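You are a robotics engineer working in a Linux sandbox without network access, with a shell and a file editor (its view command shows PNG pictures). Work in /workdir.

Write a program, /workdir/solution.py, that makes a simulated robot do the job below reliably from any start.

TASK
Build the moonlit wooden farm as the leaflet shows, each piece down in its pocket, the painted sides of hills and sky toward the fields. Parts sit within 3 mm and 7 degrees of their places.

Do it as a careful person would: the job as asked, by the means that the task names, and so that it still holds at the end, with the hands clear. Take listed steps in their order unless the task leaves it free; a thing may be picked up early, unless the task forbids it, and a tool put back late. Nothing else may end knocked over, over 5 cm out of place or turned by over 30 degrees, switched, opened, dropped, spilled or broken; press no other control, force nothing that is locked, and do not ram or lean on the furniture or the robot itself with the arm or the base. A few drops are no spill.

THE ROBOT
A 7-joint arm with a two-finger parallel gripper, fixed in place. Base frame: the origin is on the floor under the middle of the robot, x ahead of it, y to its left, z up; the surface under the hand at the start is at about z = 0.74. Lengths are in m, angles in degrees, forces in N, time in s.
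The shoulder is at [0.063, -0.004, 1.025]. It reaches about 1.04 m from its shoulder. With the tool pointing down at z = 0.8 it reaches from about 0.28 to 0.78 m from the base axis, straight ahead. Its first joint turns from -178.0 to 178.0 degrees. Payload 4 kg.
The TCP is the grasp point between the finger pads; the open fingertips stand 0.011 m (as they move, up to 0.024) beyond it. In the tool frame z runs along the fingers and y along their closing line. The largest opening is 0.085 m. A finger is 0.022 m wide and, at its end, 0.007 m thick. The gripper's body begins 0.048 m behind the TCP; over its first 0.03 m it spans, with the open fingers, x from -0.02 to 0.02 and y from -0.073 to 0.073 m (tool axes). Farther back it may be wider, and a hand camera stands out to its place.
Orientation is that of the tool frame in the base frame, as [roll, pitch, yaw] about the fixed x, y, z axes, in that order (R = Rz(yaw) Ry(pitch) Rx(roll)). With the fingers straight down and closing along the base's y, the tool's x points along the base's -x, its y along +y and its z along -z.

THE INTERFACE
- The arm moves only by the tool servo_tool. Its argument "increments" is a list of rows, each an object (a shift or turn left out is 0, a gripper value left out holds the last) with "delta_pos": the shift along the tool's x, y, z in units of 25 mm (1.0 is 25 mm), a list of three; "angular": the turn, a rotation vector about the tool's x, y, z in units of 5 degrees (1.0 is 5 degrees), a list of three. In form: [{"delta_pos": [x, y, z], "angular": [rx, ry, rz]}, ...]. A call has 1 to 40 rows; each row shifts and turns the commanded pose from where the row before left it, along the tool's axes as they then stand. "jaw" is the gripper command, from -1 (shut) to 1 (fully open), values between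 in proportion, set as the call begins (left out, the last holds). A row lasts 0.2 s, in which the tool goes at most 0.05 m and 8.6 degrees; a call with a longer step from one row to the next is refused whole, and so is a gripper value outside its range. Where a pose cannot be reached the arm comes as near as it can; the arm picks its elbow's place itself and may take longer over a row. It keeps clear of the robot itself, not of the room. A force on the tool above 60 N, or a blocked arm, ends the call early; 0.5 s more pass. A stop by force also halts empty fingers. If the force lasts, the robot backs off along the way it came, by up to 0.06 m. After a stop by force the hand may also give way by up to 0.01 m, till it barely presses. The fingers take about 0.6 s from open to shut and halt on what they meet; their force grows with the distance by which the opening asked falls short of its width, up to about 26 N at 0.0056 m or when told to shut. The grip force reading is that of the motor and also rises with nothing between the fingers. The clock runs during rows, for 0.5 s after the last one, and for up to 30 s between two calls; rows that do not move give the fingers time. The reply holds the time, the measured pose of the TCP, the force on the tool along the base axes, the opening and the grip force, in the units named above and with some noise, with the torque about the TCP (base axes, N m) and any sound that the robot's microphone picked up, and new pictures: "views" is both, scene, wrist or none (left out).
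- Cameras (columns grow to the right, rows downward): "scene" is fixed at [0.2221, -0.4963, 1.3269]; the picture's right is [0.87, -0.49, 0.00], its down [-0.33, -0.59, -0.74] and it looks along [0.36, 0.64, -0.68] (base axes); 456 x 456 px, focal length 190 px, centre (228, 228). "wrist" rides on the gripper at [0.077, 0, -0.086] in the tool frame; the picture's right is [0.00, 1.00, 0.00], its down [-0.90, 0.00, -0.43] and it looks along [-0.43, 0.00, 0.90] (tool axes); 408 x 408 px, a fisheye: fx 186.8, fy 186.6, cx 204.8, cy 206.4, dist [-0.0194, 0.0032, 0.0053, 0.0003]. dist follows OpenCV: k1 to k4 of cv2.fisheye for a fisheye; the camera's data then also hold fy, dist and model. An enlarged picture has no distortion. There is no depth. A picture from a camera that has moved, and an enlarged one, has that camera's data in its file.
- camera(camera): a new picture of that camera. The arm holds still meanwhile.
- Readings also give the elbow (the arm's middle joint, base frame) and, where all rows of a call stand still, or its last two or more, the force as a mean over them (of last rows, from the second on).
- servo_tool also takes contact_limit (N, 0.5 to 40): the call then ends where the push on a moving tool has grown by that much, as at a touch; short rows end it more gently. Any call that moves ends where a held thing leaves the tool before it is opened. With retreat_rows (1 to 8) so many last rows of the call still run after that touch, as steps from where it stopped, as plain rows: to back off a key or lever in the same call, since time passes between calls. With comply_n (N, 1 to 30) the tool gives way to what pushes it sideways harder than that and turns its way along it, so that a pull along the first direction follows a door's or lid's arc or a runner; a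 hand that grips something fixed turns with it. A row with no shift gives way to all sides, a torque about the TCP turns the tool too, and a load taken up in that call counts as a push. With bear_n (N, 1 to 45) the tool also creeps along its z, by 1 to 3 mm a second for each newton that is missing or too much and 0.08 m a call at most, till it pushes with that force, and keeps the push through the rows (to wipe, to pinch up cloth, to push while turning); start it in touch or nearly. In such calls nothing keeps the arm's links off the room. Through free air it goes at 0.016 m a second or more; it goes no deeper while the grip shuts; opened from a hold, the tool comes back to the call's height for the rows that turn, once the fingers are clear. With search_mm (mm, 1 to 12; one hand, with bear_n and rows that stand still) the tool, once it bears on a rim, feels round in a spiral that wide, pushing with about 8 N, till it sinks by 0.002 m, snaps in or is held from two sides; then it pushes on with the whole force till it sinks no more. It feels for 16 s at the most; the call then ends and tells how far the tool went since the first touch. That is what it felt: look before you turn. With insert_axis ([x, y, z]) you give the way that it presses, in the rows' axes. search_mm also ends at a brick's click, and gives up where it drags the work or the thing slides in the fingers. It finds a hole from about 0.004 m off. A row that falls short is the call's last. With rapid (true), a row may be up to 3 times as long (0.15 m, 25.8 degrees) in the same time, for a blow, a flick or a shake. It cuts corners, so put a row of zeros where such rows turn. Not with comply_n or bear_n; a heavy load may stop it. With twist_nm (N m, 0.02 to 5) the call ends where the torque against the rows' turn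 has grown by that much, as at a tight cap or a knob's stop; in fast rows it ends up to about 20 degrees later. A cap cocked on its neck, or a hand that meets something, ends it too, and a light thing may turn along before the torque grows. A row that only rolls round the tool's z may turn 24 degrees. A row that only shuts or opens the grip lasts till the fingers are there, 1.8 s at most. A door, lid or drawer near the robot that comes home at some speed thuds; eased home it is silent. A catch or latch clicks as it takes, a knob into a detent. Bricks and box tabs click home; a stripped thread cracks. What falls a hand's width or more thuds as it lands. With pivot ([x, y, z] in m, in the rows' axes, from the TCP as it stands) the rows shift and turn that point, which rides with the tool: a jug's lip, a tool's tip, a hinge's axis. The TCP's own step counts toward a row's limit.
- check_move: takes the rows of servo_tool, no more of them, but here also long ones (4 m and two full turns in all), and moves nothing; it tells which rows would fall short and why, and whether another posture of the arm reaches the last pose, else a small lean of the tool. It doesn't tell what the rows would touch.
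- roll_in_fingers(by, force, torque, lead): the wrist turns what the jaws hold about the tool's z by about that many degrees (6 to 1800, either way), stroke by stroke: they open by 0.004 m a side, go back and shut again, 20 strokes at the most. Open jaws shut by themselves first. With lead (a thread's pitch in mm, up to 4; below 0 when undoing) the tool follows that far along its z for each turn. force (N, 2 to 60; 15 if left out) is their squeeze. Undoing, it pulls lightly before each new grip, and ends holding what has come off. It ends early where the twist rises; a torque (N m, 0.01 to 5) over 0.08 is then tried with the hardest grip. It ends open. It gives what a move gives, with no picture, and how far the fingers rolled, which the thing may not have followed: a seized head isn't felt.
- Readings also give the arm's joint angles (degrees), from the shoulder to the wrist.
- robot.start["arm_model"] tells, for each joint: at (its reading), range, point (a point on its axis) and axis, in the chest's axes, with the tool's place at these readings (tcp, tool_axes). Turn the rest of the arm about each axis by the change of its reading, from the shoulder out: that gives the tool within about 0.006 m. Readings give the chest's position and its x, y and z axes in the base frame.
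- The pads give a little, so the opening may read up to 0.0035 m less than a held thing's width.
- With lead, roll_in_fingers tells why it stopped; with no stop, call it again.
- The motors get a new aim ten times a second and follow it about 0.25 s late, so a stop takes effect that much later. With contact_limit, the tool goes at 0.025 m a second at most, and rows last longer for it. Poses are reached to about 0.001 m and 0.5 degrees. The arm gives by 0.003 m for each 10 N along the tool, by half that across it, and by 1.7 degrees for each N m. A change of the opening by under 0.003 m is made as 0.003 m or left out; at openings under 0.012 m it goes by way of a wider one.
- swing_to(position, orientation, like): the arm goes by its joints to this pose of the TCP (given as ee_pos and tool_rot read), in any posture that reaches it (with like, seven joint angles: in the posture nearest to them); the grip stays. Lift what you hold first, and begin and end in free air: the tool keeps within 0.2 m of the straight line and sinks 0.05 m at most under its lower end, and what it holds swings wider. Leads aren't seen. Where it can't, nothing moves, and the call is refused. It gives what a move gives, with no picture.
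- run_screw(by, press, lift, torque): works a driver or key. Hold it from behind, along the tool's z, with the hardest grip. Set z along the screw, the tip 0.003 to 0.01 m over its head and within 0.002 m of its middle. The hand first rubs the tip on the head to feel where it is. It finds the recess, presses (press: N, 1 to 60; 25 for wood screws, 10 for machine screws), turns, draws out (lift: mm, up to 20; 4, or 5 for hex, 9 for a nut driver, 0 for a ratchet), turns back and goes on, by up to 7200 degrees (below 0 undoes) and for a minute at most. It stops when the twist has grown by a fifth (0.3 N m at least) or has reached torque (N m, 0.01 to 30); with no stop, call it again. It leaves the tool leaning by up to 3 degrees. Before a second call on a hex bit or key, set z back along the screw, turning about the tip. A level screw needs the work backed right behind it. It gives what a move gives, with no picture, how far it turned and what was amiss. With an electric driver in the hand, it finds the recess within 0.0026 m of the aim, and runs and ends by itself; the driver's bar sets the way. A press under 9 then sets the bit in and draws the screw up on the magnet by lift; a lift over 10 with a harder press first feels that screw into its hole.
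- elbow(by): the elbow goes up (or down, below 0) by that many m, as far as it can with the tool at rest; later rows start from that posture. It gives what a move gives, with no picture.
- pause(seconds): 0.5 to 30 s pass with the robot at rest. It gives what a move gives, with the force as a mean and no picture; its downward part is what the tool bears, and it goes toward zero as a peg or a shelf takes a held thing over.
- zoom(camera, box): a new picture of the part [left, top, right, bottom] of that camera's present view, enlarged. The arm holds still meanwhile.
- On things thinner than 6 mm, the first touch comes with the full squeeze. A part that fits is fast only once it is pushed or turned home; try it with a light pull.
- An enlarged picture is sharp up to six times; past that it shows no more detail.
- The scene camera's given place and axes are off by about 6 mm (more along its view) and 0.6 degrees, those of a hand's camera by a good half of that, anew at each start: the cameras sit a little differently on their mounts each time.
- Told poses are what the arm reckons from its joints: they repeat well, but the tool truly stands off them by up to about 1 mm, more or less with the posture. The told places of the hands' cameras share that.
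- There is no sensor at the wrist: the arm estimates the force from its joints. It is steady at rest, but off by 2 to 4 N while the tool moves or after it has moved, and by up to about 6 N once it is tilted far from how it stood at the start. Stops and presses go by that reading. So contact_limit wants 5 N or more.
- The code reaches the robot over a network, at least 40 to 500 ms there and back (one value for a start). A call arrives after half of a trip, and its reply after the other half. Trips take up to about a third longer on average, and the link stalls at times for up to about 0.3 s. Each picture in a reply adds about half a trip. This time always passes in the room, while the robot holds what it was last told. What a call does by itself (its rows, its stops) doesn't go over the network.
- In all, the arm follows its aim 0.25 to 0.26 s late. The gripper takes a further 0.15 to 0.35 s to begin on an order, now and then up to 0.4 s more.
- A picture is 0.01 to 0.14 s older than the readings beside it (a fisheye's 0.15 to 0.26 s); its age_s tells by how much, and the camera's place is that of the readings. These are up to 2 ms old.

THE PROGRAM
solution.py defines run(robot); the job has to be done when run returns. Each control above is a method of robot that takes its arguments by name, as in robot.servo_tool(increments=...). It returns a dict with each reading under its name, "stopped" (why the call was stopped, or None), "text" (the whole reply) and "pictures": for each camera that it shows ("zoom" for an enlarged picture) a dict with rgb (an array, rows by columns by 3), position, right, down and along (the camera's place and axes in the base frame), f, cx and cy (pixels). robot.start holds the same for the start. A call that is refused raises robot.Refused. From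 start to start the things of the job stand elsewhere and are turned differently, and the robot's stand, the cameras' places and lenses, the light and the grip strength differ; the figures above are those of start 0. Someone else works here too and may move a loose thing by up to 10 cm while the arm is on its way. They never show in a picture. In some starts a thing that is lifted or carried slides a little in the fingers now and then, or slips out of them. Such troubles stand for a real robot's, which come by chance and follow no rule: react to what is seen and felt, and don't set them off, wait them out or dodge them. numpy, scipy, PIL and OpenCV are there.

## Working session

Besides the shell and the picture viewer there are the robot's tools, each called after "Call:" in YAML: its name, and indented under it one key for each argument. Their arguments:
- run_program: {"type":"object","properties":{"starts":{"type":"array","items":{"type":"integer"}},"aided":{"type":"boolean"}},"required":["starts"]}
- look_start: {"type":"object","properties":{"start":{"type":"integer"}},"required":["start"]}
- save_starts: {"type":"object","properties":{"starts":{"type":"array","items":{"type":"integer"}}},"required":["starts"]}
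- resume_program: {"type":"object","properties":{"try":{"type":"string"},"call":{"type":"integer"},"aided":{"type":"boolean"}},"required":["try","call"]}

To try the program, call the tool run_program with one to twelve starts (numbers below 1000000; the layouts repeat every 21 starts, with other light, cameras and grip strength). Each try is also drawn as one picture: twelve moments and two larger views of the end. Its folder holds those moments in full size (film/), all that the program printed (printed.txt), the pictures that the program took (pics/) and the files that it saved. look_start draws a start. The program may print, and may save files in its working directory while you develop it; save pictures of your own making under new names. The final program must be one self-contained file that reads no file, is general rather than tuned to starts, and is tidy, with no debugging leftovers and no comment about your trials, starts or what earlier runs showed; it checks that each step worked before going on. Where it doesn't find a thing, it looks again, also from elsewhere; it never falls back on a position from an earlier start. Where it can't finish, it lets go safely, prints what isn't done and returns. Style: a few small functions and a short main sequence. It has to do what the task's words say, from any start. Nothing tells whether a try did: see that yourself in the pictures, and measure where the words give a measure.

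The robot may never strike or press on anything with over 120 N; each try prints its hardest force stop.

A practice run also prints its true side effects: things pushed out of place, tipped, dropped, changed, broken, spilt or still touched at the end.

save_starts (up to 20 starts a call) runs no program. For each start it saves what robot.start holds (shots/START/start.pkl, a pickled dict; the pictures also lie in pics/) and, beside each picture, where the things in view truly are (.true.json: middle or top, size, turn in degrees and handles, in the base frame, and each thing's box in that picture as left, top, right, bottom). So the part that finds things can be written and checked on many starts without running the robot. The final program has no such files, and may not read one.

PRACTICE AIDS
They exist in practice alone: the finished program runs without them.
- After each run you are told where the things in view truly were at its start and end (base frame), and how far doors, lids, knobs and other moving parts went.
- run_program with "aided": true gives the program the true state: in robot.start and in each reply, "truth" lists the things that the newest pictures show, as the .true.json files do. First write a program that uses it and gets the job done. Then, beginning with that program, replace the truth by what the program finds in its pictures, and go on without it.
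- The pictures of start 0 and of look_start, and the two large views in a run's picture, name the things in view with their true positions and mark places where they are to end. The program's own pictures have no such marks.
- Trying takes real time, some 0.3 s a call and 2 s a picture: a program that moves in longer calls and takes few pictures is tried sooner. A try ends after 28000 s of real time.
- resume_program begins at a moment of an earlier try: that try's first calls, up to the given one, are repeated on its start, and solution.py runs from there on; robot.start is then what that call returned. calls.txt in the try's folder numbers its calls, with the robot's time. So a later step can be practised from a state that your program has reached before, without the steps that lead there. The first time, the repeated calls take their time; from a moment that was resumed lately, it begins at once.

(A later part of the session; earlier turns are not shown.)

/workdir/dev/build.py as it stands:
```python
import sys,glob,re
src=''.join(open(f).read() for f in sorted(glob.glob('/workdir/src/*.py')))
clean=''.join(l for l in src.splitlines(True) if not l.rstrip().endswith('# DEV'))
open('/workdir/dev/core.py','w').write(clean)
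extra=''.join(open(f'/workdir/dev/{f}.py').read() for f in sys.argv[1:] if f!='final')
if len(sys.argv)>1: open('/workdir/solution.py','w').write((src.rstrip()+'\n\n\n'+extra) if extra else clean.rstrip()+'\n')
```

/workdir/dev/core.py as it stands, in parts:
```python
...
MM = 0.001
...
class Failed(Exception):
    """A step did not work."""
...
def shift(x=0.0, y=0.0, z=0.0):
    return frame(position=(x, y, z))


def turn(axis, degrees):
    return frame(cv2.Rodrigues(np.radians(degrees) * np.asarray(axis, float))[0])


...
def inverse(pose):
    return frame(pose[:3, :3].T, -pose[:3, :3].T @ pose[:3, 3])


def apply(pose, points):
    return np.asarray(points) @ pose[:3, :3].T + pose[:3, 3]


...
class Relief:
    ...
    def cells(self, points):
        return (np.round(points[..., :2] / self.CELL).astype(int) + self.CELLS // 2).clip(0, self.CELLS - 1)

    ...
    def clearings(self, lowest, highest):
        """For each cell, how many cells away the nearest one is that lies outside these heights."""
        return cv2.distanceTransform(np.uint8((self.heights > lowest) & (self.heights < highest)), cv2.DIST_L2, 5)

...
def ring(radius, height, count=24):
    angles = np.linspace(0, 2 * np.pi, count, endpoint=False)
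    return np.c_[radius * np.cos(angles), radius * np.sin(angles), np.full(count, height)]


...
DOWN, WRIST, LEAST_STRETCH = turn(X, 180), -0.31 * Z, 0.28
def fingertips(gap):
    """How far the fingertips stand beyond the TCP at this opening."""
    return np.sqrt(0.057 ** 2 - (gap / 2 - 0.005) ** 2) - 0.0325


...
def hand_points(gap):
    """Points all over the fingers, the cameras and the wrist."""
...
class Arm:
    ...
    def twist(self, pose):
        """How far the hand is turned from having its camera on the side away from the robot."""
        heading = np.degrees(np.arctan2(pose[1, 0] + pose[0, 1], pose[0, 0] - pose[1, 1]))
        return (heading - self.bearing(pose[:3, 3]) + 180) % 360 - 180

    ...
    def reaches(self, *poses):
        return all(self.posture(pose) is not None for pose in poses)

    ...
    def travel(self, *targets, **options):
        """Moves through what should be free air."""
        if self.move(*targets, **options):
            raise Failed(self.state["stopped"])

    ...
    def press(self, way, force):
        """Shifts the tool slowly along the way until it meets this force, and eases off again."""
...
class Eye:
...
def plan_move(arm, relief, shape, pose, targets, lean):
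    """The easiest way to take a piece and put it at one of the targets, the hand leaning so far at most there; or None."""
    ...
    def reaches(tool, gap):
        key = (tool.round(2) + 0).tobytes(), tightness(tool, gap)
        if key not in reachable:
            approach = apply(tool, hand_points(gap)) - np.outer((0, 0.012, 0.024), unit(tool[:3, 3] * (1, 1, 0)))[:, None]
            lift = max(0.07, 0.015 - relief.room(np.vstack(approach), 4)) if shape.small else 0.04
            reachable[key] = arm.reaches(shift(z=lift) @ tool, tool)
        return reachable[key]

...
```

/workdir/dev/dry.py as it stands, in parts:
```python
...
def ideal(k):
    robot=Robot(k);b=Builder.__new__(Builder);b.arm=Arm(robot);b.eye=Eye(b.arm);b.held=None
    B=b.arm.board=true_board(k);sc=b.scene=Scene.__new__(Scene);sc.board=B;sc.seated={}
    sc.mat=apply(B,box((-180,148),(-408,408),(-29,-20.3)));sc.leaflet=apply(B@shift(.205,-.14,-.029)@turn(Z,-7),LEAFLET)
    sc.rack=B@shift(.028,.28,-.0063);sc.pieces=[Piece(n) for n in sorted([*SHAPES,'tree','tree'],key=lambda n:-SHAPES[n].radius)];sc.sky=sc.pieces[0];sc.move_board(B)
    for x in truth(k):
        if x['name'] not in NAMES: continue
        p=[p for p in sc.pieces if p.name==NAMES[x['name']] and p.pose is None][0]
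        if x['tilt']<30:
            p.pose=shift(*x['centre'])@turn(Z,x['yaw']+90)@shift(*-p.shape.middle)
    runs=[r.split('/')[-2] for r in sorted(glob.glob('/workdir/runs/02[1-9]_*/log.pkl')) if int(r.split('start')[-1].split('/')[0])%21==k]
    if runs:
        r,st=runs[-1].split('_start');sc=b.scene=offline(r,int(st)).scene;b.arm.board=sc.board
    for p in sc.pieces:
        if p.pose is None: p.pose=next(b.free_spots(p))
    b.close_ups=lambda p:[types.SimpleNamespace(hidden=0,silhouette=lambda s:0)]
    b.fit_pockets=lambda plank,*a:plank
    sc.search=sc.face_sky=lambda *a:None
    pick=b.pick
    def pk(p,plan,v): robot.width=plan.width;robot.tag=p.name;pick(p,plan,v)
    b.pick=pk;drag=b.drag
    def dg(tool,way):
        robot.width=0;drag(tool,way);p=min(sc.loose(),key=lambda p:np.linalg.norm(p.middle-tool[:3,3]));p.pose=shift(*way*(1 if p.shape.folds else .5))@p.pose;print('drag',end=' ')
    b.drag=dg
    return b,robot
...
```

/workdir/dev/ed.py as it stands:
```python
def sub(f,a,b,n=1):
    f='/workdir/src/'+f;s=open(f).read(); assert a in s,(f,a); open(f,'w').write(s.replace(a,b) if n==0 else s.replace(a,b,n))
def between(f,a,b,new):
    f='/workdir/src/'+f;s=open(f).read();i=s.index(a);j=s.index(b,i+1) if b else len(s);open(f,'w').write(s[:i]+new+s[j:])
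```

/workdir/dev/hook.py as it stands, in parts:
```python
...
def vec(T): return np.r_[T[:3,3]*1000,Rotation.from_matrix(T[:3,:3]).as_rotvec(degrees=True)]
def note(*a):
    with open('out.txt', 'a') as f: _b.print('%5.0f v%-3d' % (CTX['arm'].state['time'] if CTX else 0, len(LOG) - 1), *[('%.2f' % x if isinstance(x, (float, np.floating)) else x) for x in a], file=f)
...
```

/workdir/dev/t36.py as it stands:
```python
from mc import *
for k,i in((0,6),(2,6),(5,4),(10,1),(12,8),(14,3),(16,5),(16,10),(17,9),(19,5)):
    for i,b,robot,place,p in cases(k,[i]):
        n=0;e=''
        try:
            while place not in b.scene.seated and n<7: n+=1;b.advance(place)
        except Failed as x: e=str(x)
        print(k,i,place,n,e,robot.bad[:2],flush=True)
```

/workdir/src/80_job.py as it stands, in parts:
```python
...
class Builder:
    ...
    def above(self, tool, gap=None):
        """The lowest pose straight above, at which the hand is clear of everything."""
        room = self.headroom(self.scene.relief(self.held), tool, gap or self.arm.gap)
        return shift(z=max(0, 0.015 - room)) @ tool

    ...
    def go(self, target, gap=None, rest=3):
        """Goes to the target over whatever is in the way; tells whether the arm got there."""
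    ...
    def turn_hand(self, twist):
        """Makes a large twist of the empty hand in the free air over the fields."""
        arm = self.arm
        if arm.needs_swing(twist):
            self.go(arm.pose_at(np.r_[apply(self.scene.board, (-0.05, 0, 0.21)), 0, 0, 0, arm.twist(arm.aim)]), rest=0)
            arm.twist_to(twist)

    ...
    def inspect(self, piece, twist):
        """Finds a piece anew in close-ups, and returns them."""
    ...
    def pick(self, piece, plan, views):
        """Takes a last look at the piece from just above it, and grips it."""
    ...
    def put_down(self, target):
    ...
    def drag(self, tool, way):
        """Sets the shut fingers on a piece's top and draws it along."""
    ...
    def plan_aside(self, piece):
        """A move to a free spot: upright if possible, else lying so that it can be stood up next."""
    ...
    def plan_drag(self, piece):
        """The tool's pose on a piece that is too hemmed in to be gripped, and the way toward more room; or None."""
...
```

Call:
run_program:
  starts: [0,4]

```text
start 0: the program ran to its end; ended at 403 s after 182 calls; force stops 0; side effects: none; picture: runs/024_start0/film.png
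truly, at the start (base frame, m): night sky panel middle [0.593, 0.326, 0.823], turned -90.0 degrees; olive hill panel middle [0.538, 0.326, 0.801], turned -90.0 degrees; wide green hill middle [0.483, 0.388, 0.79], turned -90.0 degrees; narrow green hill middle [0.483, 0.256, 0.789], turned -90.0 degrees; wooden moon middle [0.418, 0.416, 0.821], turned -90.0 degrees; wooden tree middle [0.363, 0.414, 0.782], turned 59.0 degrees; wooden tree middle [0.418, 0.291, 0.786], turned -90.0 degrees; green field tile middle [0.368, 0.3, 0.758], turned 6.0 degrees; red field tile middle [0.341, 0.25, 0.758], turned -154.0 degrees; olive field tile middle [0.336, 0.183, 0.758], turned 89.0 degrees; wooden barn middle [0.385, -0.187, 0.769], turned 136.0 degrees; barn roof middle [0.304, -0.34, 0.76], turned -174.0 degrees; wooden farmhouse middle [0.465, -0.285, 0.771], turned -87.0 degrees; farmhouse roof middle [0.283, 0.052, 0.76], turned -142.0 degrees; wooden chimney middle [0.51, -0.385, 0.746], turned 70.0 degrees; wooden silo middle [0.505, -0.178, 0.78], turned -107.0 degrees
truly, at the end (base frame, m): night sky panel middle [0.593, 0.326, 0.823], turned -90.0 degrees; olive hill panel middle [0.538, 0.326, 0.801], turned -90.0 degrees; wide green hill middle [0.483, 0.388, 0.79], turned -90.0 degrees; narrow green hill middle [0.483, 0.256, 0.789], turned -90.0 degrees; wooden moon middle [0.418, 0.416, 0.821], turned -90.0 degrees; wooden tree middle [0.363, 0.414, 0.782], turned 59.0 degrees; wooden tree middle [0.418, 0.291, 0.786], turned -90.0 degrees; green field tile middle [0.368, 0.3, 0.758], turned 6.0 degrees; red field tile middle [0.341, 0.25, 0.758], turned -154.0 degrees; olive field tile middle [0.332, 0.183, 0.758], turned 89.0 degrees; wooden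 barn middle [0.385, -0.187, 0.769], turned 136.0 degrees; barn roof middle [0.304, -0.34, 0.76], turned -174.0 degrees; wooden farmhouse middle [0.465, -0.285, 0.771], turned -87.0 degrees; farmhouse roof middle [0.283, 0.052, 0.76], turned -142.0 degrees; wooden chimney middle [0.51, -0.42, 0.746], turned 153.0 degrees; wooden silo middle [0.505, -0.178, 0.78], turned -107.0 degrees
chimney 90 [ -0. -18.   0.] [  0. -17.  -1.]
chimney 90 [ -0. -18.   0.] [  0. -17.   0.]
olive tile 0 [-17.  -7.   0.] [-3.  0.  1.]
olive tile 0 [-17.  -7.   0.] [-2.  0.  1.]
dome 0 [ -0. -18.   0.] [-0.  0. -0.]
dome 0 [ -0. -18.   0.] [-0.  0.  0.]

start 4: the program ran to its end; ended at 491 s after 178 calls; force stops 0; side effects: none; picture: runs/024_start4/film.png
truly, at the start (base frame, m): night sky panel middle [0.543, 0.276, 0.823], turned -90.0 degrees; olive hill panel middle [0.488, 0.276, 0.801], turned -90.0 degrees; wide green hill middle [0.433, 0.338, 0.79], turned -90.0 degrees; narrow green hill middle [0.433, 0.206, 0.789], turned -90.0 degrees; wooden moon middle [0.368, 0.366, 0.821], turned -90.0 degrees; wooden tree middle [0.391, 0.301, 0.775], turned -131.0 degrees; wooden tree middle [0.59, 0.08, 0.773], turned 49.0 degrees; wooden tree middle [0.368, 0.181, 0.786], turned -90.0 degrees; green field tile middle [0.29, 0.287, 0.758], turned -54.0 degrees; red field tile middle [0.284, 0.079, 0.758], turned 48.0 degrees; olive field tile middle [0.291, 0.137, 0.758], turned 147.0 degrees; wooden barn middle [0.273, -0.106, 0.769], turned 19.0 degrees; barn roof middle [0.249, -0.18, 0.76], turned 174.0 degrees; wooden farmhouse middle [0.376, -0.285, 0.771], turned -84.0 degrees; farmhouse roof middle [0.504, -0.226, 0.761], turned -149.0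 degrees; wooden chimney middle [0.328, -0.41, 0.763], turned -96.0 degrees
truly, at the end (base frame, m): olive hill panel middle [0.488, 0.276, 0.801], turned -90.0 degrees; wide green hill middle [0.433, 0.338, 0.79], turned -90.0 degrees; narrow green hill middle [0.433, 0.206, 0.789], turned -90.0 degrees; wooden moon middle [0.368, 0.366, 0.821], turned -90.0 degrees; wooden tree middle [0.415, 0.306, 0.775], turned -13.0 degrees; wooden tree middle [0.368, 0.181, 0.786], turned -90.0 degrees; green field tile middle [0.29, 0.287, 0.758], turned -54.0 degrees; red field tile middle [0.284, 0.079, 0.758], turned 48.0 degrees; olive field tile middle [0.316, 0.193, 0.758], turned 149.0 degrees; wooden barn middle [0.273, -0.106, 0.769], turned 19.0 degrees; barn roof middle [0.249, -0.18, 0.76], turned 174.0 degrees; wooden farmhouse middle [0.376, -0.285, 0.771], turned -84.0 degrees; farmhouse roof middle [0.504, -0.226, 0.761], turned -149.0 degrees; wooden chimney middle [0.328, -0.41, 0.763], turned -96.0 degrees; wooden silo middle [0.429, -0.412, 0.78], turned 47.0 degrees; silo dome middle [0.261, -0.334, 0.759], turned 116.0 degrees
tree 108 [-13. -13.   0.] [24.  6. -0.]
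tree 108 [-18.   0.   0.] [ 0. -1.  0.]
olive tile 0 [-7. 17.  0.] [26. 55. -1.]
olive tile 0 [-18.   0.   0.] [-2.  1. -0.]
dome 0 [-17.   7.   0.] [-0. -0.  0.]
dome 0 [-17.   7.   0.] [-0. -1. -0.]
```

```bash
cd /workdir/dev; export OMP_NUM_THREADS=1; cat > e35.py <<'EOF'
from ed import *
between('80_job.py','    def drag(self','    # choosing what to do','''    def push(self, start, way):
        """Lowers the shut fingers beside a piece and pushes it along."""
        arm = self.arm
        self.turn_hand(arm.twist(start))
        if self.go(self.above(shift(z=0.025) @ start), 0.0):
            arm.press((start - arm.aim)[:3, 3], 10)
            arm.press(way, 22)
            arm.travel(shift(z=0.04) @ arm.aim, pace=10 * MM)

''')
between('80_job.py','    def plan_drag(self','    def behind_sky','''    def plan_push(self, piece):
        """The tool's pose behind a piece that is too hemmed in to be gripped, and its way toward more room; or None."""
        relief, cloud = self.scene.relief(piece), apply(piece.pose, piece.shape.cloud)
        room = np.sqrt(relief.clearings(0, cloud[:, 2].min() + 4 * MM))
        directions = sorted(ring(1, 0, 16), key=lambda ahead: -room[tuple(relief.cells(cloud + 0.018 * ahead).T)].sum())
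        for ahead, side in itertools.product(directions[:8], (90, 270, 0, 180)):
            behind = piece.middle + (((cloud - piece.middle) @ ahead).min() - 0.016) * ahead
            tool = shift(*behind) @ turn(Z, np.degrees(np.arctan2(ahead[1], ahead[0])) + side) @ DOWN
            swept = np.vstack([apply(tool, hand_points(0)) + length * ahead for length in (0, 0.018, 0.036)])
            tool = shift(z=1.5 * MM - relief.room(swept, 1)) @ tool
            if tool[2, 3] - fingertips(0) < piece.top - 3 * MM and self.arm.reaches(tool, shift(z=0.05) @ tool):
                return tool, 0.036 * ahead
        return None

''')
between('80_job.py','        elif piece.shape.small and (drag','        else:\n            raise Failed(f"the {piece.name} can','''        elif piece.shape.small and (push := self.plan_push(piece)):
            note("  PUSH", push[1] * 1000)  # DEV
            self.push(*push)
''')
EOF
python3 e35.py; cat > dragtest.py <<'EOF'
def _run(robot):
    b=Builder(robot);sc=b.scene
    p=max([p for p in sc.pieces if p.shape.small and p.pose is not None],key=lambda p:p.tilt)
    where=lambda:(apply(inverse(sc.board),p.middle)*1000).round()
    V=b.inspect(p,0);sh=p.shape;rest=turn(Y,p.tilt)@shift(*-sh.middle);rest=shift(z=-apply(rest,sh.points)[:,2].min())@rest
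    T=[sc.board@shift(-.145,y,-.0195)@turn(Z,yaw)@rest for y in(-.06,0,.06) for yaw in(90,270)]
    P=plan_move(b.arm,sc.relief(p),sh,p.pose,T,55);b.pick(p,P,V);b.put_down(P.target);b.inspect(p,0);print(p.name,where())
    x,y,_=where()/1000
    tool=[t for t in(sc.board@shift(x-.028,y,-.012+fingertips(0))@turn(Y,12)@turn(Z,a)@DOWN for a in(90,270))][0]
    b.push(tool,sc.board[:3,0]*(-.139-(x-.028)));b.inspect(p,0);print('at edge',where(),round(p.tilt),b.plan_aside(p) is not None)
    for _ in range(2):
        d=b.plan_push(p)
        if not d: print('none');break
        b.push(*d);b.inspect(p,b.arm.twist(b.arm.aim));print((d[1]@sc.board[:3,:3]*1000).round(),vec(inverse(sc.board)@d[0])[2].round(),where(),round(p.tilt),b.plan_aside(p) is not None)
EOF
sed -i 's/drag=b.drag/drag=b.push/; s/b.drag=dg/b.push=dg/; s/(1 if p.shape.folds else .5)/(.7 if p.shape.folds else .3)/' dry.py; cd ..; python3 dev/build.py hook dragtest; cd dev; python3 t36.py
```

```text
0 6 silo 3  []
2 6 olive tile 3  []
5 4 green tile 1 the green tile can't be reached []
10 1 silo 3  []
drag 12 8 dome 4  []
drag 14 3 middle tree 4  []
drag drag drag drag drag drag drag 16 5 middle tree 7  []
drag 16 10 middle tree 4  []
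17 9 chimney 3  []
19 5 red tile 3  []
```

Call:
run_program:
  starts: [2,8]

```text
start 2: the program ran to its end; ended at 262 s after 120 calls; force stops 0; side effects: none; picture: runs/025_start2/film.png
truly, at the start (base frame, m): night sky panel middle [0.685, -0.154, 0.823], turned -135.0 degrees; olive hill panel middle [0.646, -0.115, 0.801], turned -135.0 degrees; wide green hill middle [0.651, -0.032, 0.79], turned -135.0 degrees; narrow green hill middle [0.558, -0.125, 0.789], turned -135.0 degrees; wooden moon middle [0.625, 0.034, 0.821], turned -135.0 degrees; wooden tree middle [0.579, -0.012, 0.786], turned -135.0 degrees; wooden tree middle [0.524, -0.029, 0.782], turned 2.0 degrees; wooden tree middle [0.621, -0.376, 0.752], turned -63.0 degrees; green field tile middle [0.489, 0.013, 0.758], turned -114.0 degrees; red field tile middle [0.588, 0.076, 0.758], turned -58.0 degrees; olive field tile middle [0.409, -0.074, 0.758], turned 180.0 degrees; wooden barn middle [0.002, -0.385, 0.765], turned -69.0 degrees; barn roof middle [0.138, -0.556, 0.76], turned -144.0 degrees; wooden farmhouse middle [0.156, -0.397, 0.771], turned 146.0 degrees; farmhouse roof middle [0.268, -0.514, 0.761], turned -78.0 degrees; wooden silo middle [0.092, -0.39, 0.78], turned 131.0 degrees
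truly, at the end (base frame, m): night sky panel middle [0.685, -0.154, 0.823], turned -135.0 degrees; olive hill panel middle [0.646, -0.115, 0.801], turned -135.0 degrees; wide green hill middle [0.651, -0.032, 0.79], turned -135.0 degrees; narrow green hill middle [0.558, -0.125, 0.789], turned -135.0 degrees; wooden moon middle [0.625, 0.034, 0.821], turned -135.0 degrees; wooden tree middle [0.579, -0.012, 0.786], turned -135.0 degrees; wooden tree middle [0.524, -0.029, 0.782], turned 2.0 degrees; wooden tree middle [0.271, -0.226, 0.761], turned -107.0 degrees; green field tile middle [0.489, 0.013, 0.758], turned -114.0 degrees; red field tile middle [0.588, 0.076, 0.758], turned -58.0 degrees; olive field tile middle [0.409, -0.074, 0.758], turned 180.0 degrees; wooden barn middle [0.002, -0.385, 0.765], turned -69.0 degrees; barn roof middle [0.138, -0.556, 0.76], turned -144.0 degrees; wooden farmhouse middle [0.156, -0.397, 0.771], turned 146.0 degrees; farmhouse roof middle [0.268, -0.514, 0.761], turned -78.0 degrees; wooden silo middle [0.092, -0.39, 0.78], turned 131.0 degrees
tree [-141.  -60.   -8.]
at edge [-116.  -64.   -8.] 108 False
[-36.  -0.   0.] 26.0 [-117.  -65.   -7.] 108 False
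[-36.  -0.   0.] 26.0 [-125.  -64.   -8.] 108 False

start 8: the program ran to its end; ended at 287 s after 116 calls; force stops 0; side effects: none; picture: runs/025_start8/film.png
truly, at the start (base frame, m): night sky panel middle [0.685, -0.295, 0.823], turned -135.0 degrees; olive hill panel middle [0.646, -0.256, 0.801], turned -135.0 degrees; wide green hill middle [0.651, -0.173, 0.79], turned -135.0 degrees; narrow green hill middle [0.558, -0.267, 0.789], turned -135.0 degrees; wooden moon middle [0.625, -0.107, 0.821], turned -135.0 degrees; wooden tree middle [0.677, -0.354, 0.773], turned -96.0 degrees; wooden tree middle [0.506, -0.187, 0.782], turned -4.0 degrees; wooden tree middle [0.567, -0.481, 0.773], turned -130.0 degrees; green field tile middle [0.517, -0.129, 0.758], turned -135.0 degrees; red field tile middle [0.547, -0.064, 0.758], turned -180.0 degrees; olive field tile middle [0.402, -0.225, 0.758], turned -144.0 degrees; wooden barn middle [0.071, -0.468, 0.767], turned 172.0 degrees; barn roof middle [0.25, -0.656, 0.76], turned -64.0 degrees; wooden farmhouse middle [0.185, -0.7, 0.771], turned 104.0 degrees; farmhouse roof middle [0.001, -0.543, 0.76], turned 141.0 degrees; wooden silo middle [0.049, -0.593, 0.78], turned -46.0 degrees
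truly, at the end (base frame, m): night sky panel middle [0.685, -0.295, 0.823], turned -135.0 degrees; olive hill panel middle [0.646, -0.256, 0.801], turned -135.0 degrees; wide green hill middle [0.651, -0.173, 0.79], turned -135.0 degrees; narrow green hill middle [0.558, -0.267, 0.789], turned -135.0 degrees; wooden moon middle [0.625, -0.107, 0.821], turned -135.0 degrees; wooden tree middle [0.677, -0.354, 0.773], turned -96.0 degrees; wooden tree middle [0.506, -0.187, 0.782], turned -4.0 degrees; wooden tree middle [0.567, -0.481, 0.773], turned -130.0 degrees; green field tile middle [0.517, -0.129, 0.758], turned -135.0 degrees; red field tile middle [0.547, -0.064, 0.758], turned -180.0 degrees; olive field tile middle [0.402, -0.225, 0.758], turned -145.0 degrees; wooden barn middle [0.071, -0.468, 0.767], turned 172.0 degrees; barn roof middle [0.25, -0.656, 0.76], turned -64.0 degrees; wooden farmhouse middle [0.185, -0.7, 0.771], turned 104.0 degrees; farmhouse roof middle [0.001, -0.543, 0.76], turned 140.0 degrees; wooden silo middle [0.049, -0.593, 0.78], turned -46.0 degrees
dome [-145.   60.   -9.]
at edge [-125.   63.   -9.] 120 False
[-36.  -0.   0.] 26.0 [-148.   99.   -9.] 120 True
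[-14. -33.   0.] 24.0 [-154.   91.   -9.] 120 True
```

```bash
cd /workdir; python3 dev/build.py hook
```

```text
(no output)
```

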